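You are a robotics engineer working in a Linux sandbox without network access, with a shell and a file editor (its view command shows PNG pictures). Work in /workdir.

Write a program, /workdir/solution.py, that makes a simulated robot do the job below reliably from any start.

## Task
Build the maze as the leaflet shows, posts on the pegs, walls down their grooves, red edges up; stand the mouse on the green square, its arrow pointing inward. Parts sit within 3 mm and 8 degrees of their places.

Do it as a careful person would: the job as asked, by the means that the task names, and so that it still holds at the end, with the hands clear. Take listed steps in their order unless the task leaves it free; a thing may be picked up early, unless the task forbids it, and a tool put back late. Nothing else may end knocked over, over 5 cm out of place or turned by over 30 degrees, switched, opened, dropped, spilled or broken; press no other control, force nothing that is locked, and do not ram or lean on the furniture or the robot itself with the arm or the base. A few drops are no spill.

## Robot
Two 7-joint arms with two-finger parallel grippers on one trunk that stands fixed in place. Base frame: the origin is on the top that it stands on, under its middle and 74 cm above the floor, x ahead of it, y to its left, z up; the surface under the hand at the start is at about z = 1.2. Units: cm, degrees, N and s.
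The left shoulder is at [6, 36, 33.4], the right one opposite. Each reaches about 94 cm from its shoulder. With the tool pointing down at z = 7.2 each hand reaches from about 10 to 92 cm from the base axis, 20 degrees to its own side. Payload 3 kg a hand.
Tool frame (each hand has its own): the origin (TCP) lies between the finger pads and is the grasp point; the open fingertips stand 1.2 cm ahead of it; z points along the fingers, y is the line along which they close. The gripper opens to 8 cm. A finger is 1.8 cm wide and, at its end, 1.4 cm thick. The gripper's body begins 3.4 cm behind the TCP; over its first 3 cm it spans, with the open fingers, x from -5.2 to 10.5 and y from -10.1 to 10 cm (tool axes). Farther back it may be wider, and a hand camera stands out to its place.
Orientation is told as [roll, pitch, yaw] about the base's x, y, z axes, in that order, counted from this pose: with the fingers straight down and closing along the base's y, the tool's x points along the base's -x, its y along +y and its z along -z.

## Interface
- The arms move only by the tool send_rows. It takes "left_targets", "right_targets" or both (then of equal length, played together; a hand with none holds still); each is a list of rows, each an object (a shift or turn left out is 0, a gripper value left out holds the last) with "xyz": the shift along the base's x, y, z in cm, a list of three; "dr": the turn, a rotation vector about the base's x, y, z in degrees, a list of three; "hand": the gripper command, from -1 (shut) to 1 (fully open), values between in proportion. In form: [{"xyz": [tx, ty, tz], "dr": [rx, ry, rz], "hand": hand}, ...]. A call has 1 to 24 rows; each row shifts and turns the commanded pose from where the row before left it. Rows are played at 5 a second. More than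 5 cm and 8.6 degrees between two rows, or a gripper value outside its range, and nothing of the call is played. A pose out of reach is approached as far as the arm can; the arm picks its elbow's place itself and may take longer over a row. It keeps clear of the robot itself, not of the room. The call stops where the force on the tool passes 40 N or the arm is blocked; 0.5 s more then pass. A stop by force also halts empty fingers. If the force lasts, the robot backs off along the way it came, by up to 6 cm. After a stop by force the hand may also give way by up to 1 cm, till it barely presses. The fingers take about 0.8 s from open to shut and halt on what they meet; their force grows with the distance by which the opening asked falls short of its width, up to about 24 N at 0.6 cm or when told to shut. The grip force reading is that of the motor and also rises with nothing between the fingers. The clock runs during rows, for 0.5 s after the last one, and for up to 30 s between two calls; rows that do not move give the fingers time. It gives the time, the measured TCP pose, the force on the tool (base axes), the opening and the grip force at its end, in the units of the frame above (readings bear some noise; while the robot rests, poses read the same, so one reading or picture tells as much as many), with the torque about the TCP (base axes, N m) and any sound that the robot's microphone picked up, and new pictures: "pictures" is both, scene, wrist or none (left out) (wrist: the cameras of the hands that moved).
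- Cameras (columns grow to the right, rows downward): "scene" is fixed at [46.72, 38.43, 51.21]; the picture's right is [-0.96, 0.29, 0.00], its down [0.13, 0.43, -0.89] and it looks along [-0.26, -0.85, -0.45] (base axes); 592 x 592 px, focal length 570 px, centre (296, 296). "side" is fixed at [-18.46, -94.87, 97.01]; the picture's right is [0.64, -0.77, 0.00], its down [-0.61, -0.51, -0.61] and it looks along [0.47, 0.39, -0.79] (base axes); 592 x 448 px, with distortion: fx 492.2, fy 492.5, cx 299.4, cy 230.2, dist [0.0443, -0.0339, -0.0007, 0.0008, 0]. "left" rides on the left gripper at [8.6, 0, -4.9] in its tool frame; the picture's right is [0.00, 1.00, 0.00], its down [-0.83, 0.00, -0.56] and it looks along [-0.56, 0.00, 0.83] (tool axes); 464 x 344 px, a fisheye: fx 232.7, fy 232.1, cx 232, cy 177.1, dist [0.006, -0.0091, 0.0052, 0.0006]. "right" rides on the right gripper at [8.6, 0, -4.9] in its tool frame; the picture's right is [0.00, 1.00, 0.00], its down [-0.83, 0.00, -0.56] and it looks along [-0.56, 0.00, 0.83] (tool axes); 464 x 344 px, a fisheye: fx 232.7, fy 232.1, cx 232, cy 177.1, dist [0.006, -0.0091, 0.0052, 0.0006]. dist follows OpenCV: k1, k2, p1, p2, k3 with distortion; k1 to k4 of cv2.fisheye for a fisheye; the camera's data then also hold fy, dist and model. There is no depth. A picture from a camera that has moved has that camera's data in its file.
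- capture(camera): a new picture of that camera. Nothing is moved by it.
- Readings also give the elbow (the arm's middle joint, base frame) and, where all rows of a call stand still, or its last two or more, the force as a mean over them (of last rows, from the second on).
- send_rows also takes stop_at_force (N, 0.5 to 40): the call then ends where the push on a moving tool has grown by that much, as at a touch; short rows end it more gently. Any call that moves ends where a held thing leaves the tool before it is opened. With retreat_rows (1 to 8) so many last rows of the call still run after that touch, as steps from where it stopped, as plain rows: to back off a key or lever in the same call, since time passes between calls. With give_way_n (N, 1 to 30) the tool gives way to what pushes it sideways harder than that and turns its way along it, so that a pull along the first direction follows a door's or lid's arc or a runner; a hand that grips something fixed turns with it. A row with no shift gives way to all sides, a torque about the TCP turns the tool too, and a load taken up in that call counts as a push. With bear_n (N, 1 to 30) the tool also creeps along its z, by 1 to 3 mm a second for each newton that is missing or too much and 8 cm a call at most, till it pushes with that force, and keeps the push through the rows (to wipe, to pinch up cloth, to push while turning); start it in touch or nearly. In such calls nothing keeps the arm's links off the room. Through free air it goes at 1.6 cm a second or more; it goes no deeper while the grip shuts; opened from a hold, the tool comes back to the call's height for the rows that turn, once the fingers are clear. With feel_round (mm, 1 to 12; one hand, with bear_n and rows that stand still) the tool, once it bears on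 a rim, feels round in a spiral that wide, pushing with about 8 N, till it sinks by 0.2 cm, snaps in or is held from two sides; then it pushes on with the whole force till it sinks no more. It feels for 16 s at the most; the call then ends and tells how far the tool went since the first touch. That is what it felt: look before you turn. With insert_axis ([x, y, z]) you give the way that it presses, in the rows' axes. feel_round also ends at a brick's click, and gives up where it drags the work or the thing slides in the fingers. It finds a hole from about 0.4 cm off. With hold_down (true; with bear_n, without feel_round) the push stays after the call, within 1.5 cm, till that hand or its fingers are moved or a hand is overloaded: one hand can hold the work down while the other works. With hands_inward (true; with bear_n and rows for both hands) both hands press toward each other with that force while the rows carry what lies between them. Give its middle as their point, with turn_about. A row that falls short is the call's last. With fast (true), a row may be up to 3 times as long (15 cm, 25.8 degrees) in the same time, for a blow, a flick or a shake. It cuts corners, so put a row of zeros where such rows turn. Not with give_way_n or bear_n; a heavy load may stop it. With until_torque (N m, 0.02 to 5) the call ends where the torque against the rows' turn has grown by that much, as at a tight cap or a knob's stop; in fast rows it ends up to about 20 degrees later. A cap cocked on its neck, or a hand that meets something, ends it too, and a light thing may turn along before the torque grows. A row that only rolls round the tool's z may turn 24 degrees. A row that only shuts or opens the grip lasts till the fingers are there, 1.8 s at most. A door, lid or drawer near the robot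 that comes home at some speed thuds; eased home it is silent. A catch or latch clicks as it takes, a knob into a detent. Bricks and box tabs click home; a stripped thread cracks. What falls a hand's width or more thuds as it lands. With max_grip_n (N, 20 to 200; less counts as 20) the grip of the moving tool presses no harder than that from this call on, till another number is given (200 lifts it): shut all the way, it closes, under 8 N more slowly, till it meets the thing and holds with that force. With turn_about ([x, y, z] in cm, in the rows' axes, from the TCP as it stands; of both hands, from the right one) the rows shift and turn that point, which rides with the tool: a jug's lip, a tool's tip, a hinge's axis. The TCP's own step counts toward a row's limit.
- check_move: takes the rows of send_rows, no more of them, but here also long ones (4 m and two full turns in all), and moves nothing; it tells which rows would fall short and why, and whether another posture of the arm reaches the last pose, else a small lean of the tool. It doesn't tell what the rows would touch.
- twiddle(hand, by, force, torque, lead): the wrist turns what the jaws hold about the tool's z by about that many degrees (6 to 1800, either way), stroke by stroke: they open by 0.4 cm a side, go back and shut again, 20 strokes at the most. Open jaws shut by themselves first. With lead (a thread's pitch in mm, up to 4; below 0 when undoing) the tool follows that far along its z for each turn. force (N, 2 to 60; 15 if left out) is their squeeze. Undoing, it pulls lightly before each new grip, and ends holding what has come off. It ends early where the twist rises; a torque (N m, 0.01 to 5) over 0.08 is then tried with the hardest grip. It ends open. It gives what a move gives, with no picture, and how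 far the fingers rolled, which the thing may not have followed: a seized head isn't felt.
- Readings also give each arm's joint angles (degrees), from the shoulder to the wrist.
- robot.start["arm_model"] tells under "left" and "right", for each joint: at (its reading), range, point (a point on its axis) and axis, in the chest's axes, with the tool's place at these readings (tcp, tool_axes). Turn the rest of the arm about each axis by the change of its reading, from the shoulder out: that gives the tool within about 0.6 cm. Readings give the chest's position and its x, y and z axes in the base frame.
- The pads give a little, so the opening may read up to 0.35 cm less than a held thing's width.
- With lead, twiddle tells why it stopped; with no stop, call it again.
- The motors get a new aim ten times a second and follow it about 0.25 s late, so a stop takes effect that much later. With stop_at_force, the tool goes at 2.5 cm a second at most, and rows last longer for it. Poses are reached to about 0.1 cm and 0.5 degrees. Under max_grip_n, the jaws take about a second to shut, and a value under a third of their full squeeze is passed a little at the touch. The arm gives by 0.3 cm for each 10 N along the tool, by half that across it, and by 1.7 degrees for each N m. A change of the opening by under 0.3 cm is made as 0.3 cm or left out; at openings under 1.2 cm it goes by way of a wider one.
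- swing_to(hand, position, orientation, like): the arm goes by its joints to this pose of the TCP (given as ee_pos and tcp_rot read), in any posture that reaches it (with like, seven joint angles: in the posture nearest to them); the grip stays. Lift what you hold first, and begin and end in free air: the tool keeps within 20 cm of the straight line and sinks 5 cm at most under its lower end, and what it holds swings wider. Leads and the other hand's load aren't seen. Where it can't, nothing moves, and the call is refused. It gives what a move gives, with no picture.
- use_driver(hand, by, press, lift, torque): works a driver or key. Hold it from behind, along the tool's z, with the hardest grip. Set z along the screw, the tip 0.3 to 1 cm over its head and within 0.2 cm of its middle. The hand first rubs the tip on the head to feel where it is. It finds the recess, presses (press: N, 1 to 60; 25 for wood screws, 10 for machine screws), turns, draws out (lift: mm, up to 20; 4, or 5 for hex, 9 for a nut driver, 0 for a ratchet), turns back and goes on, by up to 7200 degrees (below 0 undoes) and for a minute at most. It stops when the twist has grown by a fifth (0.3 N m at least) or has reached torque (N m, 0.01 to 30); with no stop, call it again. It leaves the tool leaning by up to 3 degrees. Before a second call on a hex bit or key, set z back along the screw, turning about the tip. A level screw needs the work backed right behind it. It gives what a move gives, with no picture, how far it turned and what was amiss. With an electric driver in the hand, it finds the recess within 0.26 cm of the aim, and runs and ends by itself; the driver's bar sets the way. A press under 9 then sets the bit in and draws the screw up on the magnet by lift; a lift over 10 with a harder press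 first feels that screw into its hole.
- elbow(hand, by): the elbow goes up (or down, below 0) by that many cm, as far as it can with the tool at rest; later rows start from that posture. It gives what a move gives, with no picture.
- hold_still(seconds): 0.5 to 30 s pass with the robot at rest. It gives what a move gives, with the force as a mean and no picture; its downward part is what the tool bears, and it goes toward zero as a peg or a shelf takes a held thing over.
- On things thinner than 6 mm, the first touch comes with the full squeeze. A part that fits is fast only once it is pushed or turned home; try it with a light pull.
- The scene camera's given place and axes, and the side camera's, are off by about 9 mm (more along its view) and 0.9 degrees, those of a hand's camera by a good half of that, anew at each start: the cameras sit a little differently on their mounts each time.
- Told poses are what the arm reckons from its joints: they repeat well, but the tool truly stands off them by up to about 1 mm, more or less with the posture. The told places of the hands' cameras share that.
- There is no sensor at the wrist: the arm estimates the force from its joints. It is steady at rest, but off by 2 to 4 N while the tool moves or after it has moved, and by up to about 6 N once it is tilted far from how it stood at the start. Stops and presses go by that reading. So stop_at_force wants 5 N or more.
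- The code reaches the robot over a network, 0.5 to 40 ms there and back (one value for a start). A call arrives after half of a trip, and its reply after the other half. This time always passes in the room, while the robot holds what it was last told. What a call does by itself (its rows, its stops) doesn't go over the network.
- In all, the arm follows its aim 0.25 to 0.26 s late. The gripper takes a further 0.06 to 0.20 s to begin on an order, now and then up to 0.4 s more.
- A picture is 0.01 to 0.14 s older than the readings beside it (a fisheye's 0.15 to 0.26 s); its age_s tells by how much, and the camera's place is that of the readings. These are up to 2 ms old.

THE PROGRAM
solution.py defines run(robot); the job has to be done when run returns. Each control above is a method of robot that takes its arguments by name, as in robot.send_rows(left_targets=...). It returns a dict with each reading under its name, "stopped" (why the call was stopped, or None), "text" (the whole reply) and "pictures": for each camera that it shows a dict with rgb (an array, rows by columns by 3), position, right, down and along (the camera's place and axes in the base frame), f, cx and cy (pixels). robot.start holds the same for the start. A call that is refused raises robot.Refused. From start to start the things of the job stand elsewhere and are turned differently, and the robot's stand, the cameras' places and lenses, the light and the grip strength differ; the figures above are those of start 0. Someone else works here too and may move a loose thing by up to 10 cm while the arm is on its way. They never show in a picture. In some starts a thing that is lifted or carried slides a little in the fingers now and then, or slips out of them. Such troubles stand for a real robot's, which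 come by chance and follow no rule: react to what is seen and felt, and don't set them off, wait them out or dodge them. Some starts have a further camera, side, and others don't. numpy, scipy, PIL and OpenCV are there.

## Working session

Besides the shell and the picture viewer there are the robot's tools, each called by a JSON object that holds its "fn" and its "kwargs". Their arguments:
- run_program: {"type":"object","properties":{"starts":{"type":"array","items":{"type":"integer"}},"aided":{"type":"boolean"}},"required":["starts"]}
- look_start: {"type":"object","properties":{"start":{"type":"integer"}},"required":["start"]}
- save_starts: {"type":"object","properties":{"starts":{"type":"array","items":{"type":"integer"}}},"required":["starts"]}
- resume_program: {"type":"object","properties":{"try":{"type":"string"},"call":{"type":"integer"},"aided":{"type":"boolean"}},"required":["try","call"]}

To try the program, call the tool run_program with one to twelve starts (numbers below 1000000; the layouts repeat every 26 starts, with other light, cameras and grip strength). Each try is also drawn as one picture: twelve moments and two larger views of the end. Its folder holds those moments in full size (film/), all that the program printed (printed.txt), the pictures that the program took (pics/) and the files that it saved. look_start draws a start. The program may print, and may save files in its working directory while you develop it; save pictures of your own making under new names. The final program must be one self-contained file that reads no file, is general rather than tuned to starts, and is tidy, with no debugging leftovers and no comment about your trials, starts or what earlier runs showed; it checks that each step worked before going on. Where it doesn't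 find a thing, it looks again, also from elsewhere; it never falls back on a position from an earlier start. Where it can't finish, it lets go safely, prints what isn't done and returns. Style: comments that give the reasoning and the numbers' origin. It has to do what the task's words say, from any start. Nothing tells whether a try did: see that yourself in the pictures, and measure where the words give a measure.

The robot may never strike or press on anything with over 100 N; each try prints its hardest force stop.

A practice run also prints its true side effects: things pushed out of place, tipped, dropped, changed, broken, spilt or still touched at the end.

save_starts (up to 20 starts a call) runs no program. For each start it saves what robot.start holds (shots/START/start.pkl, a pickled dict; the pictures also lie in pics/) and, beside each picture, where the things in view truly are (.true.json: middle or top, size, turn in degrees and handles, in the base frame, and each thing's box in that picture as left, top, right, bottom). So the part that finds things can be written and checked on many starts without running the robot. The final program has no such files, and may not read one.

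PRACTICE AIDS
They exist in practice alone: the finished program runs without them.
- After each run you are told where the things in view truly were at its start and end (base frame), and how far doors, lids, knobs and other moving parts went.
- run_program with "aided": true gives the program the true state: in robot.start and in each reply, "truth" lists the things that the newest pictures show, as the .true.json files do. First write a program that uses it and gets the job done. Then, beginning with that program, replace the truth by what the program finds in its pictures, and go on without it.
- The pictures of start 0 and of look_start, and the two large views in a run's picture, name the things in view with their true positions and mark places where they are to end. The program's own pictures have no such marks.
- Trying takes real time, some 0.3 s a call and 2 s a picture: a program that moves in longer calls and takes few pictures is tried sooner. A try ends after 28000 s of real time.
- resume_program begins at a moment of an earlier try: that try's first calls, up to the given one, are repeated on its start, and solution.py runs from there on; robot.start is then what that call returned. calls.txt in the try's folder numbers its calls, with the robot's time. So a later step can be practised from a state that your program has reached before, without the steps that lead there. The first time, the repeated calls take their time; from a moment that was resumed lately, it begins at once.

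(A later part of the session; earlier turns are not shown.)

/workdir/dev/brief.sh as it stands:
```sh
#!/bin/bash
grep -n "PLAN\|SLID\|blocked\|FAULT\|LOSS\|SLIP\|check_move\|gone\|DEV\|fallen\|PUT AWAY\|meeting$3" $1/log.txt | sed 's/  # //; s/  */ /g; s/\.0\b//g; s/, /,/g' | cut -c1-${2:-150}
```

{"fn": "run_program", "kwargs": {"starts": [78,96,99,81,100,102,83,94,97,79,85,86]}}

```text
start 78: the program ran to its end; ended at 714 s after 524 calls; force stops 0; side effects: none; picture: runs/027_start78/film.png
truly, at the start (base frame, cm): maze post middle [51.6, -80.0, 1.8], turned -19.0 degrees; maze post middle [30.4, -25.6, 1.8], turned -57.0 degrees; maze post middle [20.8, -73.6, 1.8], turned 103.0 degrees; maze post middle [54.2, -19.0, 1.8], turned 35.0 degrees; maze post middle [46.2, -94.4, 1.8], turned 18.0 degrees; maze post middle [50.4, -22.0, 1.8], turned 39.0 degrees; maze wall middle [6.1, -19.0, 1.8], turned 135.0 degrees; maze wall middle [48.0, -73.2, 1.8], turned 56.0 degrees; maze wall middle [17.7, -8.3, 1.8], turned -4.0 degrees; maze wall middle [13.3, -65.3, 1.8], turned 90.0 degrees; maze wall middle [17.5, -24.5, 1.8], turned 141.0 degrees; maze wall middle [18.6, -88.2, 1.8], turned -62.0 degrees; maze wall middle [30.4, -7.7, 1.8], turned -13.0 degrees; maze wall middle [31.6, -79.3, 1.8], turned -105.0 degrees; maze wall middle [34.8, -14.9, 1.8], turned 140.0 degrees; robot mouse middle [7.3, -73.3, 1.1], turned -149.0 degrees
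truly, at the end (base frame, cm): maze post middle [31.6, -48.6, 3.0], turned 90.0 degrees; maze post middle [41.2, -58.2, 3.0], turned -91.0 degrees; maze post middle [41.2, -48.6, 3.0], turned 1.0 degrees; maze post middle [31.6, -58.2, 3.0], turned 93.0 degrees; maze post middle [31.6, -39.0, 3.0], turned 0.0 degrees; maze post middle [41.2, -39.0, 3.0], turned 91.0 degrees; maze wall middle [22.0, -53.4, 3.0], turned -90.0 degrees; maze wall middle [36.5, -48.6, 3.0], turned 180.0 degrees; maze wall middle [22.0, -43.8, 3.0], turned -90.0 degrees; maze wall middle [31.7, -63.0, 3.0], turned 90.0 degrees; maze wall middle [22.0, -63.0, 3.0], turned -90.0 degrees; maze wall middle [41.2, -53.3, 3.0], turned -90.0 degrees; maze wall middle [26.8, -38.9, 3.0], turned 0.0 degrees; maze wall middle [46.0, -58.2, 3.0], turned -180.0 degrees; maze wall middle [36.4, -39.0, 3.0], turned 180.0 degrees; robot mouse middle [26.9, -34.2, 2.3], turned -90.0 degrees

start 96: the program ran to its end; ended at 664 s after 511 calls; force stops 0; side effects: none; picture: runs/027_start96/film.png
truly, at the start (base frame, cm): maze post middle [32.5, -95.4, 1.8], turned -40.0 degrees; maze post middle [24.4, -1.1, 1.8], turned 82.0 degrees; maze post middle [6.6, -54.7, 1.8], turned -41.0 degrees; maze post middle [30.7, -7.9, 1.8], turned 160.0 degrees; maze post middle [25.3, -86.1, 1.8], turned 9.0 degrees; maze post middle [54.0, -18.5, 1.8], turned -71.0 degrees; maze wall middle [31.3, -13.4, 1.8], turned 149.0 degrees; maze wall middle [15.0, -79.4, 1.8], turned 158.0 degrees; maze wall middle [21.0, -14.7, 1.8], turned -151.0 degrees; maze wall middle [11.4, -85.0, 1.8], turned 21.0 degrees; maze wall middle [4.9, -20.5, 1.8], turned 31.0 degrees; maze wall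 middle [34.4, -83.2, 1.8], turned 125.0 degrees; maze wall middle [36.1, -24.0, 1.8], turned -160.0 degrees; maze wall middle [48.8, -79.4, 1.8], turned 81.0 degrees; maze wall middle [44.2, -19.2, 1.8], turned -92.0 degrees; robot mouse middle [26.2, -76.9, 1.1], turned -144.0 degrees
truly, at the end (base frame, cm): maze post middle [31.6, -48.6, 3.0], turned -91.0 degrees; maze post middle [41.2, -39.0, 3.0], turned -180.0 degrees; maze post middle [41.2, -58.2, 3.0], turned -90.0 degrees; maze post middle [41.2, -48.6, 3.0], turned 0.0 degrees; maze post middle [31.6, -39.0, 3.0], turned 90.0 degrees; maze post middle [31.6, -58.2, 3.0], turned -90.0 degrees; maze wall middle [31.7, -62.9, 3.0], turned 90.0 degrees; maze wall middle [26.9, -39.0, 3.0], turned -180.0 degrees; maze wall middle [22.1, -53.4, 3.0], turned 90.0 degrees; maze wall middle [46.1, -58.2, 3.0], turned 0.0 degrees; maze wall middle [22.1, -63.0, 3.0], turned -90.0 degrees; maze wall middle [41.2, -53.4, 3.0], turned 90.0 degrees; maze wall middle [22.0, -43.8, 3.0], turned 90.0 degrees; maze wall middle [36.5, -48.6, 3.0], turned -180.0 degrees; maze wall middle [36.5, -39.0, 3.0], turned 180.0 degrees; robot mouse middle [26.9, -34.3, 2.3], turned -90.0 degrees

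start 99: the program ran to its end; ended at 607 s after 465 calls; force stops 0; side effects: none; picture: runs/027_start99/film.png
truly, at the start (base frame, cm): maze post middle [23.2, -80.8, 1.8], turned 0.0 degrees; maze post middle [32.4, -20.4, 1.8], turned -19.0 degrees; maze post middle [22.5, -74.8, 1.8], turned 48.0 degrees; maze post middle [45.6, -9.3, 1.8], turned -161.0 degrees; maze post middle [6.3, -61.0, 1.8], turned -112.0 degrees; maze post middle [22.5, -16.2, 1.8], turned 68.0 degrees; maze wall middle [7.4, -10.4, 1.8], turned 83.0 degrees; maze wall middle [33.6, -72.9, 1.8], turned -164.0 degrees; maze wall middle [42.6, -25.6, 1.8], turned 3.0 degrees; maze wall middle [40.1, -84.3, 1.8], turned 114.0 degrees; maze wall middle [60.0, -17.3, 1.8], turned -144.0 degrees; maze wall middle [53.9, -73.1, 1.8], turned -162.0 degrees; maze wall middle [17.4, -20.6, 1.8], turned -73.0 degrees; maze wall middle [53.8, -81.2, 1.8], turned -37.0 degrees; maze wall middle [35.4, -15.3, 1.8], turned 4.0 degrees; robot mouse middle [7.9, -73.1, 1.1], turned -42.0 degrees
truly, at the end (base frame, cm): maze post middle [31.6, -48.6, 3.0], turned 90.0 degrees; maze post middle [41.2, -39.0, 3.0], turned -90.0 degrees; maze post middle [31.6, -58.2, 3.0], turned -176.0 degrees; maze post middle [31.6, -39.0, 3.0], turned -180.0 degrees; maze post middle [41.2, -58.2, 3.0], turned 0.0 degrees; maze post middle [41.2, -48.6, 3.0], turned 1.0 degrees; maze wall middle [22.1, -62.9, 3.0], turned 90.0 degrees; maze wall middle [46.0, -58.2, 3.0], turned -180.0 degrees; maze wall middle [36.5, -38.9, 3.0], turned 0.0 degrees; maze wall middle [41.3, -53.4, 3.0], turned 90.0 degrees; maze wall middle [22.0, -53.4, 3.0], turned 90.0 degrees; maze wall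 middle [31.7, -63.0, 3.0], turned -90.0 degrees; maze wall middle [22.0, -43.8, 3.0], turned 90.0 degrees; maze wall middle [36.4, -48.6, 3.0], turned 0.0 degrees; maze wall middle [26.8, -38.9, 3.0], turned 0.0 degrees; robot mouse middle [26.8, -34.2, 2.3], turned -90.0 degrees

start 81: the program ran to its end; ended at 648 s after 481 calls; force stops 0; side effects: none; picture: runs/027_start81/film.png
truly, at the start (base frame, cm): maze post middle [41.2, -63.4, 1.8], turned -50.0 degrees; maze post middle [24.4, -12.2, 1.8], turned -148.0 degrees; maze post middle [39.3, -68.0, 1.8], turned 151.0 degrees; maze post middle [15.4, -2.8, 1.8], turned 150.0 degrees; maze post middle [18.8, -60.3, 1.8], turned -123.0 degrees; maze post middle [35.0, 5.9, 1.8], turned -99.0 degrees; maze wall middle [64.6, -8.7, 1.8], turned 9.0 degrees; maze wall middle [39.0, -77.2, 1.8], turned -3.0 degrees; maze wall middle [49.6, 2.2, 1.8], turned 49.0 degrees; maze wall middle [13.1, -73.1, 1.8], turned 48.0 degrees; maze wall middle [57.9, -17.7, 1.8], turned 27.0 degrees; maze wall middle [53.0, -72.4, 1.8], turned -102.0 degrees; maze wall middle [17.2, -20.8, 1.8], turned -122.0 degrees; maze wall middle [32.3, -86.3, 1.8], turned 27.0 degrees; maze wall middle [25.3, 0.9, 1.8], turned 28.0 degrees; robot mouse middle [21.3, -66.8, 1.1], turned -81.0 degrees
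truly, at the end (base frame, cm): maze post middle [31.6, -48.2, 3.0], turned 0.0 degrees; maze post middle [41.2, -38.6, 3.0], turned 177.0 degrees; maze post middle [31.6, -29.0, 3.0], turned 180.0 degrees; maze post middle [41.2, -29.0, 3.0], turned -90.0 degrees; maze post middle [41.2, -48.2, 3.0], turned 1.0 degrees; maze post middle [31.6, -38.6, 3.0], turned -180.0 degrees; maze wall middle [41.1, -43.3, 3.0], turned -90.0 degrees; maze wall middle [46.1, -48.2, 3.0], turned 0.0 degrees; maze wall middle [36.4, -38.6, 3.0], turned 0.0 degrees; maze wall middle [36.3, -29.0, 3.0], turned -180.0 degrees; maze wall middle [22.0, -53.0, 3.0], turned -90.0 degrees; maze wall middle [26.8, -29.0, 3.0], turned 0.0 degrees; maze wall middle [22.0, -43.4, 3.0], turned 90.0 degrees; maze wall middle [22.0, -33.8, 3.0], turned 90.0 degrees; maze wall middle [31.6, -53.0, 3.0], turned -90.0 degrees; robot mouse middle [26.7, -24.1, 2.3], turned -90.0 degrees

start 100: the program ran to its end; ended at 752 s after 525 calls; force stops 0; side effects: none; picture: runs/027_start100/film.png
truly, at the start (base frame, cm): maze post middle [24.1, -64.6, 1.8], turned -99.0 degrees; maze post middle [33.1, 2.5, 1.8], turned 23.0 degrees; maze post middle [39.3, -55.5, 1.8], turned -107.0 degrees; maze post middle [29.1, 4.8, 1.8], turned -45.0 degrees; maze post middle [45.4, -61.3, 1.8], turned -154.0 degrees; maze post middle [58.7, -3.9, 1.8], turned -30.0 degrees; maze wall middle [16.7, -1.5, 1.8], turned -89.0 degrees; maze wall middle [21.7, 13.6, 1.8], turned 138.0 degrees; maze wall middle [48.0, -71.6, 1.8], turned 4.0 degrees; maze wall middle [34.6, 11.0, 1.8], turned 81.0 degrees; maze wall middle [17.3, -51.5, 1.8], turned 76.0 degrees; maze wall middle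 [37.8, -4.1, 1.8], turned -83.0 degrees; maze wall middle [57.1, -64.8, 1.8], turned 126.0 degrees; maze wall middle [23.1, -1.5, 1.8], turned 7.0 degrees; robot mouse middle [34.2, -63.3, 1.1], turned 147.0 degrees; maze leaflet middle [63.3, -30.4, 13.3], turned -90.0 degrees
truly, at the end (base frame, cm): maze post middle [41.2, -28.6, 3.0], turned 180.0 degrees; maze post middle [31.6, -28.6, 3.0], turned 0.0 degrees; maze post middle [41.2, -38.2, 3.0], turned 180.0 degrees; maze post middle [31.6, -19.0, 3.0], turned -90.0 degrees; maze post middle [31.6, -38.2, 3.0], turned -90.0 degrees; maze post middle [41.2, -19.0, 3.0], turned -179.0 degrees; maze wall middle [22.1, -43.0, 3.0], turned 90.0 degrees; maze wall middle [22.0, -23.8, 3.0], turned 90.0 degrees; maze wall middle [26.8, -19.1, 3.0], turned 180.0 degrees; maze wall middle [41.2, -33.4, 3.0], turned -90.0 degrees; maze wall middle [46.1, -38.2, 3.0], turned 0.0 degrees; maze wall middle [22.0, -33.4, 3.0], turned -90.0 degrees; maze wall middle [31.6, -43.0, 3.0], turned 90.0 degrees; maze wall middle [36.4, -28.6, 3.0], turned -180.0 degrees; maze wall middle [36.4, -19.0, 3.0], turned 180.0 degrees; robot mouse middle [26.8, -14.2, 2.3], turned -90.0 degrees

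start 102: the program ran to its end; ended at 754 s after 544 calls; force stops 0; side effects: none; picture: runs/027_start102/film.png
truly, at the start (base frame, cm): maze post middle [38.2, -70.0, 1.8], turned -13.0 degrees; maze post middle [17.2, -11.2, 1.8], turned -74.0 degrees; maze post middle [34.0, -73.8, 1.8], turned 35.0 degrees; maze post middle [14.4, -15.5, 1.8], turned -85.0 degrees; maze post middle [29.2, -64.6, 1.8], turned -119.0 degrees; maze post middle [60.8, -4.7, 1.8], turned -49.0 degrees; maze wall middle [65.2, -11.7, 1.8], turned -19.0 degrees; maze wall middle [25.2, -70.7, 1.8], turned 46.0 degrees; maze wall middle [10.9, -19.7, 1.8], turned -83.0 degrees; maze wall middle [11.0, -61.0, 1.8], turned 56.0 degrees; maze wall middle [34.0, 6.0, 1.8], turned -103.0 degrees; maze wall middle [23.3, -61.3, 1.8], turned -177.0 degrees; maze wall middle [43.6, -8.8, 1.8], turned -8.0 degrees; maze wall middle [50.0, -70.6, 1.8], turned -75.0 degrees; maze wall middle [33.3, -10.8, 1.8], turned 66.0 degrees; robot mouse middle [52.4, -83.7, 1.1], turned -109.0 degrees
truly, at the end (base frame, cm): maze post middle [31.6, -29.0, 3.0], turned -5.0 degrees; maze post middle [41.2, -38.6, 3.0], turned -178.0 degrees; maze post middle [31.6, -38.6, 3.0], turned 90.0 degrees; maze post middle [41.2, -29.0, 3.0], turned -90.0 degrees; maze post middle [31.6, -48.2, 3.0], turned 0.0 degrees; maze post middle [41.2, -48.2, 3.0], turned 0.0 degrees; maze wall middle [22.0, -52.9, 3.0], turned 89.0 degrees; maze wall middle [31.6, -53.0, 3.0], turned 90.0 degrees; maze wall middle [36.5, -29.1, 3.0], turned 0.0 degrees; maze wall middle [22.0, -33.8, 3.0], turned -90.0 degrees; maze wall middle [41.3, -43.4, 3.0], turned 90.0 degrees; maze wall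 middle [22.0, -43.4, 3.0], turned -90.0 degrees; maze wall middle [46.0, -48.2, 3.0], turned 180.0 degrees; maze wall middle [36.5, -38.6, 3.0], turned 0.0 degrees; maze wall middle [26.8, -29.0, 3.0], turned 0.0 degrees; robot mouse middle [27.0, -24.3, 2.3], turned -90.0 degrees

start 83: the program ran to its end; ended at 802 s after 580 calls; force stops 0; side effects: none; picture: runs/027_start83/film.png
truly, at the start (base frame, cm): maze post middle [41.8, -52.3, 1.8], turned 157.0 degrees; maze post middle [53.5, -5.0, 1.8], turned 71.0 degrees; maze post middle [5.7, -59.5, 1.8], turned 101.0 degrees; maze post middle [28.3, -3.8, 1.8], turned -62.0 degrees; maze post middle [24.7, -75.7, 1.8], turned 76.0 degrees; maze post middle [38.2, -0.7, 1.8], turned -132.0 degrees; maze wall middle [20.2, -3.0, 1.8], turned 175.0 degrees; maze wall middle [26.4, -56.2, 1.8], turned 177.0 degrees; maze wall middle [59.4, 7.0, 1.8], turned 12.0 degrees; maze wall middle [12.1, -23.7, 1.8], turned 137.0 degrees; maze wall middle [30.6, 3.7, 1.8], turned -52.0 degrees; maze wall middle [41.1, -73.5, 1.8], turned 9.0 degrees; maze wall middle [43.5, 2.9, 1.8], turned -94.0 degrees; maze wall middle [17.8, -46.8, 1.8], turned -125.0 degrees; maze wall middle [29.8, 12.6, 1.8], turned -134.0 degrees; robot mouse middle [39.0, -62.1, 1.1], turned 129.0 degrees
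truly, at the end (base frame, cm): maze post middle [31.6, -19.0, 3.0], turned -178.0 degrees; maze post middle [41.2, -28.6, 3.0], turned -90.0 degrees; maze post middle [41.2, -19.0, 3.0], turned 175.0 degrees; maze post middle [31.6, -28.6, 3.0], turned 179.0 degrees; maze post middle [41.2, -38.2, 3.0], turned 0.0 degrees; maze post middle [31.6, -38.2, 3.0], turned 180.0 degrees; maze wall middle [26.8, -19.0, 3.0], turned 0.0 degrees; maze wall middle [36.4, -18.9, 3.0], turned -180.0 degrees; maze wall middle [36.4, -28.6, 3.0], turned 0.0 degrees; maze wall middle [22.0, -43.0, 3.0], turned -90.0 degrees; maze wall middle [31.6, -43.0, 3.0], turned 90.0 degrees; maze wall middle [46.0, -38.2, 3.0], turned 0.0 degrees; maze wall middle [41.2, -33.4, 3.0], turned 90.0 degrees; maze wall middle [22.0, -33.4, 3.0], turned 90.0 degrees; maze wall middle [22.0, -23.8, 3.0], turned -90.0 degrees; robot mouse middle [26.8, -14.2, 2.3], turned -90.0 degrees

start 94: the program ran to its end; ended at 1463 s after 958 calls; force stops 1, the hardest at 40 N; side effects: none; picture: runs/027_start94/film.png
truly, at the start (base frame, cm): maze post middle [12.3, -3.7, 1.8], turned -129.0 degrees; maze post middle [38.9, 41.8, 1.8], turned 137.0 degrees; maze post middle [56.1, -25.2, 1.8], turned -89.0 degrees; maze post middle [39.1, 25.6, 1.8], turned 106.0 degrees; maze post middle [51.6, -45.5, 1.8], turned 178.0 degrees; maze post middle [24.2, 28.1, 1.8], turned -168.0 degrees; maze wall middle [47.4, 42.9, 1.8], turned 131.0 degrees; maze wall middle [20.6, -19.8, 1.8], turned -173.0 degrees; maze wall middle [14.1, 18.9, 1.8], turned -97.0 degrees; maze wall middle [26.0, -43.9, 1.8], turned 65.0 degrees; maze wall middle [16.8, 35.0, 1.8], turned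 -98.0 degrees; maze wall middle [21.5, -29.4, 1.8], turned -50.0 degrees; maze wall middle [46.2, 23.8, 1.8], turned 158.0 degrees; maze wall middle [40.7, -28.4, 1.8], turned -68.0 degrees; maze wall middle [6.5, 15.3, 1.8], turned 12.0 degrees; robot mouse middle [34.2, -28.7, 1.1], turned 8.0 degrees
truly, at the end (base frame, cm): maze post middle [41.2, 1.4, 3.0], turned 180.0 degrees; maze post middle [41.2, 11.0, 3.0], turned 0.0 degrees; maze post middle [41.2, -8.2, 3.0], turned 90.0 degrees; maze post middle [31.6, 11.0, 3.0], turned 90.0 degrees; maze post middle [31.6, -8.2, 3.0], turned 0.0 degrees; maze post middle [31.6, 1.4, 3.0], turned -91.0 degrees; maze wall middle [41.2, -3.5, 3.0], turned 90.0 degrees; maze wall middle [31.6, -13.0, 3.0], turned -90.0 degrees; maze wall middle [46.0, -8.2, 3.0], turned -180.0 degrees; maze wall middle [36.5, 11.0, 3.0], turned 1.0 degrees; maze wall middle [22.0, -3.4, 3.0], turned 90.0 degrees; maze wall middle [22.0, -13.0, 3.0], turned 90.0 degrees; maze wall middle [26.9, 11.0, 3.0], turned 0.0 degrees; maze wall middle [36.5, 1.3, 3.0], turned -180.0 degrees; maze wall middle [22.0, 6.1, 3.0], turned -90.0 degrees; robot mouse middle [37.6, 43.8, 1.1], turned 122.0 degrees
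Not finished: no mouse is within reach. Still to be put in: mouse at [(0.5, 0.5)]

start 97: the program ran to its end; ended at 940 s after 628 calls; force stops 0; side effects: none; picture: runs/027_start97/film.png
truly, at the start (base frame, cm): maze post middle [18.3, -61.5, 1.8], turned 24.0 degrees; maze post middle [21.1, -4.4, 1.8], turned 58.0 degrees; maze post middle [36.3, -76.4, 1.8], turned 12.0 degrees; maze post middle [10.5, -15.2, 1.8], turned 46.0 degrees; maze post middle [24.4, -73.4, 1.8], turned -80.0 degrees; maze post middle [17.5, -13.1, 1.8], turned 71.0 degrees; maze wall middle [26.0, 17.2, 1.8], turned 130.0 degrees; maze wall middle [18.8, -31.9, 1.8], turned -109.0 degrees; maze wall middle [29.9, -0.6, 1.8], turned -124.0 degrees; maze wall middle [49.3, -60.0, 1.8], turned -95.0 degrees; maze wall middle [4.0, 6.9, 1.8], turned -178.0 degrees; maze wall middle [34.0, -63.6, 1.8], turned 35.0 degrees; maze wall middle [51.3, -1.1, 1.8], turned 51.0 degrees; maze wall middle [20.6, -68.0, 1.8], turned -5.0 degrees; maze wall middle [41.4, 5.2, 1.8], turned 34.0 degrees; robot mouse middle [12.5, -59.1, 1.1], turned 3.0 degrees
truly, at the end (base frame, cm): maze post middle [41.2, -38.2, 3.0], turned 86.0 degrees; maze post middle [31.6, -28.6, 3.0], turned -2.0 degrees; maze post middle [31.6, -19.0, 3.0], turned -90.0 degrees; maze post middle [41.2, -19.0, 3.0], turned 90.0 degrees; maze post middle [31.6, -38.2, 3.0], turned -90.0 degrees; maze post middle [41.2, -28.6, 3.0], turned 5.0 degrees; maze wall middle [46.1, -38.2, 3.0], turned 0.0 degrees; maze wall middle [18.0, -30.2, 0.5], turned -107.0 degrees; maze wall middle [41.3, -33.4, 3.0], turned -90.0 degrees; maze wall middle [26.9, -19.0, 3.0], turned 0.0 degrees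; maze wall middle [22.0, -43.0, 3.0], turned -90.0 degrees; maze wall middle [36.4, -19.0, 3.0], turned 180.0 degrees; maze wall middle [31.6, -43.0, 3.0], turned -90.0 degrees; maze wall middle [22.0, -33.3, 3.0], turned 90.0 degrees; maze wall middle [36.4, -28.7, 3.0], turned 0.0 degrees; robot mouse middle [12.5, -59.1, 1.1], turned 3.0 degrees
Not finished: no wall is within reach. Still to be put in: wall at [(1, 0), (2, 0)], mouse at [(0.5, 0.5)]

start 79: the program ran to its end; ended at 641 s after 482 calls; force stops 0; side effects: none; picture: runs/027_start79/film.png
truly, at the start (base frame, cm): maze post middle [44.6, -68.7, 1.8], turned 136.0 degrees; maze post middle [27.7, 9.9, 1.8], turned 32.0 degrees; maze post middle [62.3, -66.6, 1.8], turned 107.0 degrees; maze post middle [31.4, 5.4, 1.8], turned 47.0 degrees; maze post middle [19.5, -80.8, 1.8], turned -136.0 degrees; maze post middle [26.7, -13.8, 1.8], turned -78.0 degrees; maze wall middle [35.0, -14.5, 1.8], turned -41.0 degrees; maze wall middle [11.0, -57.7, 1.8], turned -72.0 degrees; maze wall middle [47.1, -11.3, 1.8], turned 12.0 degrees; maze wall middle [29.9, -74.5, 1.8], turned 122.0 degrees; maze wall middle [51.4, -5.0, 1.8], turned -11.0 degrees; maze wall middle [14.3, -80.9, 1.8], turned 78.0 degrees; maze wall middle [26.0, -7.1, 1.8], turned 63.0 degrees; maze wall middle [40.4, -73.6, 1.8], turned 86.0 degrees; maze wall middle [40.6, 1.4, 1.8], turned -150.0 degrees; robot mouse middle [40.2, -87.8, 1.1], turned -97.0 degrees
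truly, at the end (base frame, cm): maze post middle [31.6, -38.6, 3.0], turned 175.0 degrees; maze post middle [41.2, -38.6, 3.0], turned 90.0 degrees; maze post middle [41.2, -48.2, 3.0], turned 180.0 degrees; maze post middle [31.6, -29.0, 3.0], turned 2.0 degrees; maze post middle [31.6, -48.2, 3.0], turned -93.0 degrees; maze post middle [41.2, -29.0, 3.0], turned -95.0 degrees; maze wall middle [22.1, -43.4, 3.0], turned 90.0 degrees; maze wall middle [22.0, -53.0, 3.0], turned -90.0 degrees; maze wall middle [31.5, -53.0, 3.0], turned -90.0 degrees; maze wall middle [26.8, -29.0, 3.0], turned 180.0 degrees; maze wall middle [36.5, -38.7, 3.0], turned 0.0 degrees; maze wall middle [36.4, -28.9, 3.0], turned -180.0 degrees; maze wall middle [22.0, -33.9, 3.0], turned 90.0 degrees; maze wall middle [41.2, -43.4, 3.0], turned 90.0 degrees; maze wall middle [46.1, -48.2, 3.0], turned -180.0 degrees; robot mouse middle [27.0, -24.3, 2.3], turned -91.0 degrees

start 85: the program ran to its end; ended at 678 s after 518 calls; force stops 0; side effects: none; picture: runs/027_start85/film.png
truly, at the start (base frame, cm): maze post middle [15.4, -74.5, 1.8], turned 95.0 degrees; maze post middle [9.5, -19.2, 1.8], turned 163.0 degrees; maze post middle [15.9, -50.4, 1.8], turned -67.0 degrees; maze post middle [11.7, -6.3, 1.8], turned 96.0 degrees; maze post middle [53.1, -64.6, 1.8], turned 69.0 degrees; maze post middle [56.3, 6.4, 1.8], turned 13.0 degrees; maze wall middle [31.4, 1.7, 1.8], turned -2.0 degrees; maze wall middle [16.1, -67.8, 1.8], turned -70.0 degrees; maze wall middle [14.6, 15.8, 1.8], turned 136.0 degrees; maze wall middle [22.0, -62.2, 1.8], turned -77.0 degrees; maze wall middle [51.4, 0.7, 1.8], turned -98.0 degrees; maze wall middle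 [40.2, -74.3, 1.8], turned 61.0 degrees; maze wall middle [44.2, 7.6, 1.8], turned 69.0 degrees; maze wall middle [32.7, -53.0, 1.8], turned -28.0 degrees; maze wall middle [39.8, -2.1, 1.8], turned -13.0 degrees; robot mouse middle [53.3, -57.5, 1.1], turned -120.0 degrees
truly, at the end (base frame, cm): maze post middle [31.6, -19.0, 3.0], turned -180.0 degrees; maze post middle [41.2, -28.6, 3.0], turned 91.0 degrees; maze post middle [41.2, -19.0, 3.0], turned -4.0 degrees; maze post middle [41.2, -38.2, 3.0], turned 88.0 degrees; maze post middle [31.6, -28.6, 3.0], turned 90.0 degrees; maze post middle [31.6, -38.2, 3.0], turned 0.0 degrees; maze wall middle [31.7, -43.0, 3.0], turned -90.0 degrees; maze wall middle [22.0, -33.4, 3.0], turned 90.0 degrees; maze wall middle [36.4, -18.9, 3.0], turned -180.0 degrees; maze wall middle [22.0, -23.8, 3.0], turned 90.0 degrees; maze wall middle [41.2, -33.4, 3.0], turned 90.0 degrees; maze wall middle [46.1, -38.2, 3.0], turned -180.0 degrees; maze wall middle [36.5, -28.6, 3.0], turned 0.0 degrees; maze wall middle [22.0, -43.0, 3.0], turned -90.0 degrees; maze wall middle [26.8, -19.0, 3.0], turned -180.0 degrees; robot mouse middle [26.8, -14.2, 2.3], turned -90.0 degrees

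start 86: the program ran to its end; ended at 676 s after 495 calls; force stops 0; side effects: none; picture: runs/027_start86/film.png
truly, at the start (base frame, cm): maze post middle [51.2, -69.7, 1.8], turned 179.0 degrees; maze post middle [35.8, 5.9, 1.8], turned 21.0 degrees; maze post middle [8.2, -69.1, 1.8], turned 162.0 degrees; maze post middle [11.3, -6.2, 1.8], turned 3.0 degrees; maze post middle [33.8, -62.6, 1.8], turned -8.0 degrees; maze post middle [25.7, 3.6, 1.8], turned 153.0 degrees; maze wall middle [16.2, -22.2, 1.8], turned -79.0 degrees; maze wall middle [34.5, -84.4, 1.8], turned 170.0 degrees; maze wall middle [34.1, -7.8, 1.8], turned -142.0 degrees; maze wall middle [37.0, -75.0, 1.8], turned -140.0 degrees; maze wall middle [4.0, -18.5, 1.8], turned -94.0 degrees; maze wall middle [17.4, -47.5, 1.8], turned -42.0 degrees; maze wall middle [45.0, -2.0, 1.8], turned 99.0 degrees; maze wall middle [16.8, -62.3, 1.8], turned 169.0 degrees; maze wall middle [47.1, -11.2, 1.8], turned -31.0 degrees; robot mouse middle [60.8, -69.3, 1.1], turned 43.0 degrees
truly, at the end (base frame, cm): maze post middle [31.6, -38.6, 3.0], turned -90.0 degrees; maze post middle [31.6, -29.0, 3.0], turned -90.0 degrees; maze post middle [41.2, -29.0, 3.0], turned -88.0 degrees; maze post middle [41.2, -48.2, 3.0], turned 0.0 degrees; maze post middle [41.2, -38.6, 3.0], turned 95.0 degrees; maze post middle [31.6, -48.2, 3.0], turned 90.0 degrees; maze wall middle [22.0, -33.8, 3.0], turned -90.0 degrees; maze wall middle [36.4, -38.6, 3.0], turned -180.0 degrees; maze wall middle [26.8, -29.0, 3.0], turned 180.0 degrees; maze wall middle [46.1, -48.2, 3.0], turned 0.0 degrees; maze wall middle [22.0, -53.0, 3.0], turned 90.0 degrees; maze wall middle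 [22.0, -43.4, 3.0], turned -90.0 degrees; maze wall middle [41.3, -43.5, 3.0], turned -90.0 degrees; maze wall middle [36.4, -29.0, 3.0], turned 180.0 degrees; maze wall middle [31.6, -53.0, 3.0], turned -90.0 degrees; robot mouse middle [26.8, -24.2, 2.3], turned -90.0 degrees
```

```bash
cd /workdir; bash dev/brief.sh runs/027_start97 170 | tail -42; echo; grep -H "result ('mouse" runs/027*/log.txt | cut -c1-140
```

```text
120:PLAN ('post',(3,1)) right post [ 24.4 -73.3 1.8] ([0,0,2.8],[0,1,0],24,0,0) 1.4 direct short 0
155:PLAN ('post',(2,1)) right post [21.2 -4.3 1.8] ([0,0,2.8],[0,1,0],24,0,0) 1.33 direct short 0
187:PLAN ('post',(1,1)) right post [ 36.4 -76.3 1.8] ([0,0,2.8],[0,1,0],-10,0,0) 1 direct short 0
206:blocked [ 0.011 -0.025 2.006]
219:PLAN ('post',(3,2)) right post [ 18.4 -61.3 1.8] ([0,0,2.8],[0,1,0],24,0,0) 1.24 direct short 0
253:PLAN ('post',(2,2)) right post [ 17.6 -13.1 1.8] ([0,0,2.8],[0,1,0],24,0,0) 1.44 direct short 0
286:PLAN ('post',(1,2)) left post [ 10.6 -15.1 1.8] ([0,0,2.8],[0,1,0],0,0,0) 1.83 direct short 0
336:PLAN ('wall',(2,1),(2,2)) left wall [41.5 5.3 1.8] ([0,0,2.8],[0,1,0],0,0,0) 0.35 direct short 0
368:PLAN ('wall',(2,2),(3,2)) left wall [30. -0.5 1.8] ([0,0,2.8],[0,1,0],0,0,0) 0.52 direct short 0
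398:PLAN ('wall',(3,2),(3,3)) right wall [26. 17.2 1.8] ([0,0,2.8],[0,1,0],0,0,0) 0.99 direct short 0
433:PLAN ('wall',(3,1),(4,1)) right wall [51.4 -1. 1.8] ([0,0,2.8],[0,1,0],24,0,0) 1.81 direct short 0
465:PLAN ('wall',(1,0),(1,1)) right wall [ 49.3 -59.9 1.8] ([0,0,2.8],[0,1,0],24,0,0) 1.38 direct short 0
497:PLAN ('wall',(1,1),(1,2)) right wall [ 34. -63.6 1.8] ([0,0,2.8],[0,1,0],0,0,0) 0.59 direct short 0
529:PLAN ('wall',(2,0),(3,0)) right wall [ 18.9 -31.8 1.8] ([-1.8,0,2.8],[0,1,0],-10,0,-13) 6.2 relay
544:check_move: right hand would fall short: row 1 (row 1: the arm would meet the robot's body; short by 2 cm and 0 degrees; no clear posture reaches the last pose from h
545:FAULT the wall cannot be taken as planned
546:PLAN ('wall',(2,0),(3,0)) right wall [ 18.9 -31.9 1.8] ([-1.8,0,2.8],[0,1,0],-10,0,-13) 9.2 relay
574:check_move: right hand would fall short: row 1 (row 1: the arm would meet the robot's body; short by 6.4 cm and 0 degrees; no clear posture reaches the last pose from
575:FAULT the wall cannot be taken as planned
576:PLAN ('wall',(2,0),(3,0)) right wall [ 20.7 -68. 1.8] ([3.9,0,3],[0,1,0],60,0,0) 6.68 direct short 2
608:PLAN ('wall',(3,0),(4,0)) right wall [4.1 6.9 1.8] ([3.9,0,3],[0,1,0],60,0,0) 6.21 direct short 2
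621:held [-0.44 0.06 -0.34 0.01 5.72 0.33] 0.75 0.93 SLID
650:gone wall [ 22.1 -42.9 4.7]
679:fallen wall [ 22.13 -43.85 4.99] [0.54 0.02 0.84] area 10 shares [0.71,0.19,0.45,0.19]
680:PLAN ('wall',(3,0),(4,0)) right wall [ 22.1 -43.8 5. ] ([4.4,0,1.9],[0,1,0],36,0,0) 5.59 relay
690:PUT AWAY right wall
691:meeting cost 3.0200560894089303
707:PUT AWAY left wall
719:PLAN ('wall',(3,0),(4,0)) right wall [44.5 15.5 1.8] ([1.8,0,2.8],[0,1,0],12,0,0) 4.7 direct short 0
756:PLAN ('wall',(1,0),(2,0)) left wall [ 18.9 -31.9 1.8] ('DRAG',array([1.6,4.7,0. ]),array([ 19.7,-28.4,5. ,3.3,19.8,-18.9])) 5.59 relay
771:gone wall [ 18.9 -31.9 1.8]
788:fallen wall [ 18.07 -30.24 0.4 ] [-0.01 -1. -0.05] area 21.9 shares [0.54,0.59,0.7,0.54]
789:NO PLAN [('mouse',array([ 12.6,-59. ,1.1])),('wall',array([ 18.1,-30.2,0.4]))]
790:gone wall [ 18.1 -30.2 0.4]
802:fallen wall [ 18.07 -30.24 0.38] [-0.01 -1. -0.05] area 21.4 shares [0.58,0.6,0.72,0.5]
803:NO PLAN [('mouse',array([ 12.6,-59. ,1.1])),('wall',array([ 18.1,-30.2,0.4]))]
804:gone wall [ 18.1 -30.2 0.4]
816:fallen wall [ 18.08 -30.22 0.4 ] [-0. -1. -0.05] area 21.8 shares [0.54,0.6,0.71,0.54]
817:NO PLAN [('mouse',array([ 12.6,-59. ,1.1])),('wall',array([ 18.1,-30.2,0.4]))]
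818:gone wall [ 18.1 -30.2 0.4]

runs/027_start100/log.txt:  # result ('mouse', (0.5, 0.5)) [ 0.03 -0.07  0.    0.    0.   -0.41] 0.82 True
runs/027_start102/log.txt:  # result ('mouse', (0.5, 0.5)) [ 0.11 -0.11  0.   -0.01  0.   -0.27] 0.77 True
runs/027_start78/log.txt:  # result ('mouse', (0.5, 0.5)) [ 0.08 -0.27 -0.    0.01 -0.   -0.02] 0.82 True
runs/027_start78/log.txt:  # result ('mouse', (0.5, 0.5)) [ 0.03 -0.21  0.   -0.   -0.    0.31] 0.97 False
runs/027_start78/log.txt:  # result ('mouse', (0.5, 0.5)) [ 0.02 -0.2   0.   -0.   -0.    0.54] 0.97 False
runs/027_start78/log.txt:  # result ('mouse', (0.5, 0.5)) [ 0.07 -0.04  0.    0.   -0.    0.59] 0.82 True
runs/027_start79/log.txt:  # result ('mouse', (0.5, 0.5)) [ 0.19 -0.12  0.   -0.02  0.   -0.43] 0.79 True
runs/027_start79/log.txt:  # result ('mouse', (0.5, 0.5)) [ 0.17 -0.11 -0.   -0.01 -0.   -0.47] 0.97 False
runs/027_start81/log.txt:  # result ('mouse', (0.5, 0.5)) [-0.08  0.02  0.    0.01  0.    0.06] 0.82 True
runs/027_start83/log.txt:  # result ('mouse', (0.5, 0.5)) [-0.    0.02  0.    0.01  0.   -0.13] 0.82 True
runs/027_start85/log.txt:  # result ('mouse', (0.5, 0.5)) [-0.02 -0.02  0.    0.    0.    0.2 ] 0.82 True
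runs/027_start86/log.txt:  # result ('mouse', (0.5, 0.5)) [-0.06 -0.    0.    0.01  0.   -0.38] 0.85 True
runs/027_start96/log.txt:  # result ('mouse', (0.5, 0.5)) [ 0.11 -0.42  0.    0.01  0.   -0.28] 0.82 True
runs/027_start96/log.txt:  # result ('mouse', (0.5, 0.5)) [ 0.08 -0.38  0.   -0.   -0.   -0.35] 0.97 False
runs/027_start96/log.txt:  # result ('mouse', (0.5, 0.5)) [ 0.08 -0.37  0.   -0.   -0.   -0.16] 0.92 False
runs/027_start96/log.txt:  # result ('mouse', (0.5, 0.5)) [ 0.04 -0.08 -0.    0.   -0.   -0.08] 0.9 True
runs/027_start99/log.txt:  # result ('mouse', (0.5, 0.5)) [-0.03  0.06 -0.   -0.01 -0.    0.48] 0.9 True
```

```bash
cd /workdir && bash dev/brief.sh runs/027_start94 170 | tail -75
```

```text
215:PLAN ('post',(1,1)) right post [39.1 25.5 1.8] ([0,0,2.8],[0,1,0],0,0,0) 0.34 direct short 0
247:PLAN ('post',(3,1)) right post [ 51.7 -45.4 1.8] ([0,0,2.8],[0,1,0],0,0,0) 0.42 direct short 0
267:blocked [ 0.075 -0.012 2.024]
280:PLAN ('post',(2,1)) right post [24.3 28.1 1.8] ([0,0,2.8],[0,1,0],-10,0,0) 0.91 direct short 0
308:PLAN ('post',(1,2)) left post [39.1 41.9 1.8] ([0,0,2.8],[0,1,0],0,0,0) 1.28 direct short 0
341:PLAN ('post',(3,2)) left post [ 56.1 -25.1 1.8] ([0,0,2.8],[0,1,0],24,0,0) 2.07 direct short 0
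373:PLAN ('post',(2,2)) left post [12.4 -3.7 1.8] ([0,0,2.9],[0,1,0],48,0,-10) 2.39 relay
386:PUT AWAY left post
390:held [ 8.300e-01 7.000e-02 -1.430e+00 -1.000e-02 -1.128e+01 -2.000e-02] 0.48 1 SLID
397:PLAN ('post',(2,2)) left post [32.5 45.4 1.8] ([0,0,2.8],[0,1,0],24,0,0) 1.24 direct short 0
426:PLAN ('wall',(2,1),(2,2)) left wall [ 40.7 -28.3 1.8] ([0,0,2.8],[0,1,0],0,0,0) 0.35 direct short 0
458:PLAN ('wall',(2,2),(3,2)) left wall [47.5 42.8 1.8] ([0,0,2.8],[0,1,0],0,0,0) 0.39 direct short 0
488:PLAN ('wall',(3,2),(3,3)) right wall [14.1 18.9 1.8] ([0,0,2.8],[0,1,0],0,0,0) 0.96 direct short 0
523:PLAN ('wall',(1,0),(1,1)) right wall [46.3 23.8 1.8] ([-1.8,0,2.8],[0,1,0],0,0,0) 1.27 direct short 0
532: 458.9 r SLIPPED [44.73,24.49,9.29] [-0.1,0,-22.1] F[-1.1,0.5,-1.5] w0 g17.9 j[54,47,4,84,-4,49,82] STOP stopped in row 5 (right hand): the held thing left the tool; 
533:LOSS a wall slipped out of the fingers [ 46.4 23.8 6.5 -0.1 0. -22.1]
538:PLAN ('wall',(1,0),(1,1)) right wall [43. 25.1 1.8] ([0,0,2.8],[0,1,0],0,0,0) 0.34 direct short 0
569:PLAN ('wall',(3,1),(4,1)) left wall [ 20.7 -19.8 1.8] ([1.8,0,2.8],[0,1,0],0,0,0) 1.58 direct short 0
600:PLAN ('wall',(1,1),(1,2)) left wall [ 26. -43.9 1.8] ([-1.8,0,2.8],[0,1,0],-10,0,0) 2.34 direct short 0
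631:PLAN ('wall',(3,0),(4,0)) left wall [ 21.6 -29.4 1.8] ([3,0,2.8],[0,1,0],24,0,0) 5.09 direct short 0.8
661:PLAN ('wall',(1,0),(2,0)) left wall [ 6.6 15.2 1.8] ([3.9,0,3],[0,1,0],60,0,0) 6.55 direct short 2
689:PLAN ('wall',(2,0),(3,0)) left wall [16.9 35. 1.8] ('DRAG',array([1.1,7.9,0. ]),array([ 17.7,37.2,5. ,-11.5,59.2,19.9])) 7.18 relay
702:FAULT the fingers met something on their way down
703:PLAN ('wall',(2,0),(3,0)) left wall [16.9 35. 1.8] ('DRAG',array([1.1,7.9,0. ]),array([ 17.7,37.2,5. ,-11.5,59.2,19.9])) 10.18 relay
727:FAULT the fingers met something on their way down
728:PLAN ('wall',(2,0),(3,0)) left wall [16.9 35. 1.8] ('DRAG',array([1.1,7.9,0. ]),array([18. ,38.5,5. ,4.2,59.9,-7.3])) 7.34 relay
736:gone wall [16.9 35. 1.8]
744:PLAN ('wall',(2,0),(3,0)) left wall [17.3 38.4 1.8] ([3.9,0,3],[0,1,0],60,0,0) 7.18 direct short 2
753: 779.7 l SLIPPED [18.19,45.4,8.29] [-0.1,59.9,82.6] F[-0.6,-0.1,1.2] w0 g19.4 j[-19,12,-38,162,29,70,-3] STOP stopped in row 5 (left hand): the held thing left the to
754:LOSS a wall slipped out of the fingers [17.7 41.5 5.3 0. -0.1 82.7]
760:PLAN ('wall',(2,0),(3,0)) left wall [17.5 40.3 1.8] ([3.6,0,2.9],[0,1,0],48,0,0) 6.83 direct short 2
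798:PLAN ('mouse',(0.5,0.5)) left mouse [ 34.2 -28.7 1.1] ([-1.5,0,2.1],[-1,0,0],0,0,0) 1.32 direct short 0
823:FAULT the hand was held up where it should be free
824:PUT AWAY left mouse
834:PLAN ('mouse',(0.5,0.5)) left mouse [44.5 45.4 1. ] ([-1.5,0,2.4],[1,-0,0],24,0,0) 1.14 direct short 0
845: 881.1 l SLIPPED [38.53,20.86,12.62] [-1.2,12.8,-50.2] F[-0.7,0.4,-0.8] w0 g19.4 j[56,-2,-30,155,-8,39,-17] STOP stopped (left hand): the held thing left the tool; th
846:LOSS a mouse slipped out of the fingers [ 39.9 21.4 10.3 -11.1 -2.8 40. ]
857:fallen wall [37.17 43.18 0.5 ] [-0. -1. -0.] area 11.5 shares [0.14,0.13,0.12,0.15]
866:fallen wall [37.68 43.94 0.5 ] [ 0. -1. 0.] area 11.7 shares [0.12,0.13,0.12,0.14]
957:NO PLAN []
979:fallen wall [37.16 43.17 0.5 ] [ 0. -1. -0.] area 11.5 shares [0.14,0.13,0.12,0.18]
988:fallen wall [37.31 43.1 0.5 ] [0. 1. 0.] area 11.9 shares [0.13,0.15,0.14,0.13]
1072:NO PLAN []
1094:fallen wall [37.34 43.05 0.5 ] [ 0. -1. -0.] area 11 shares [0.14,0.15,0.13,0.16]
1103:fallen wall [37.7 43.96 0.5 ] [ 0. -1. -0.] area 11.8 shares [0.09,0.13,0.1,0.14]
1183:NO PLAN []
```

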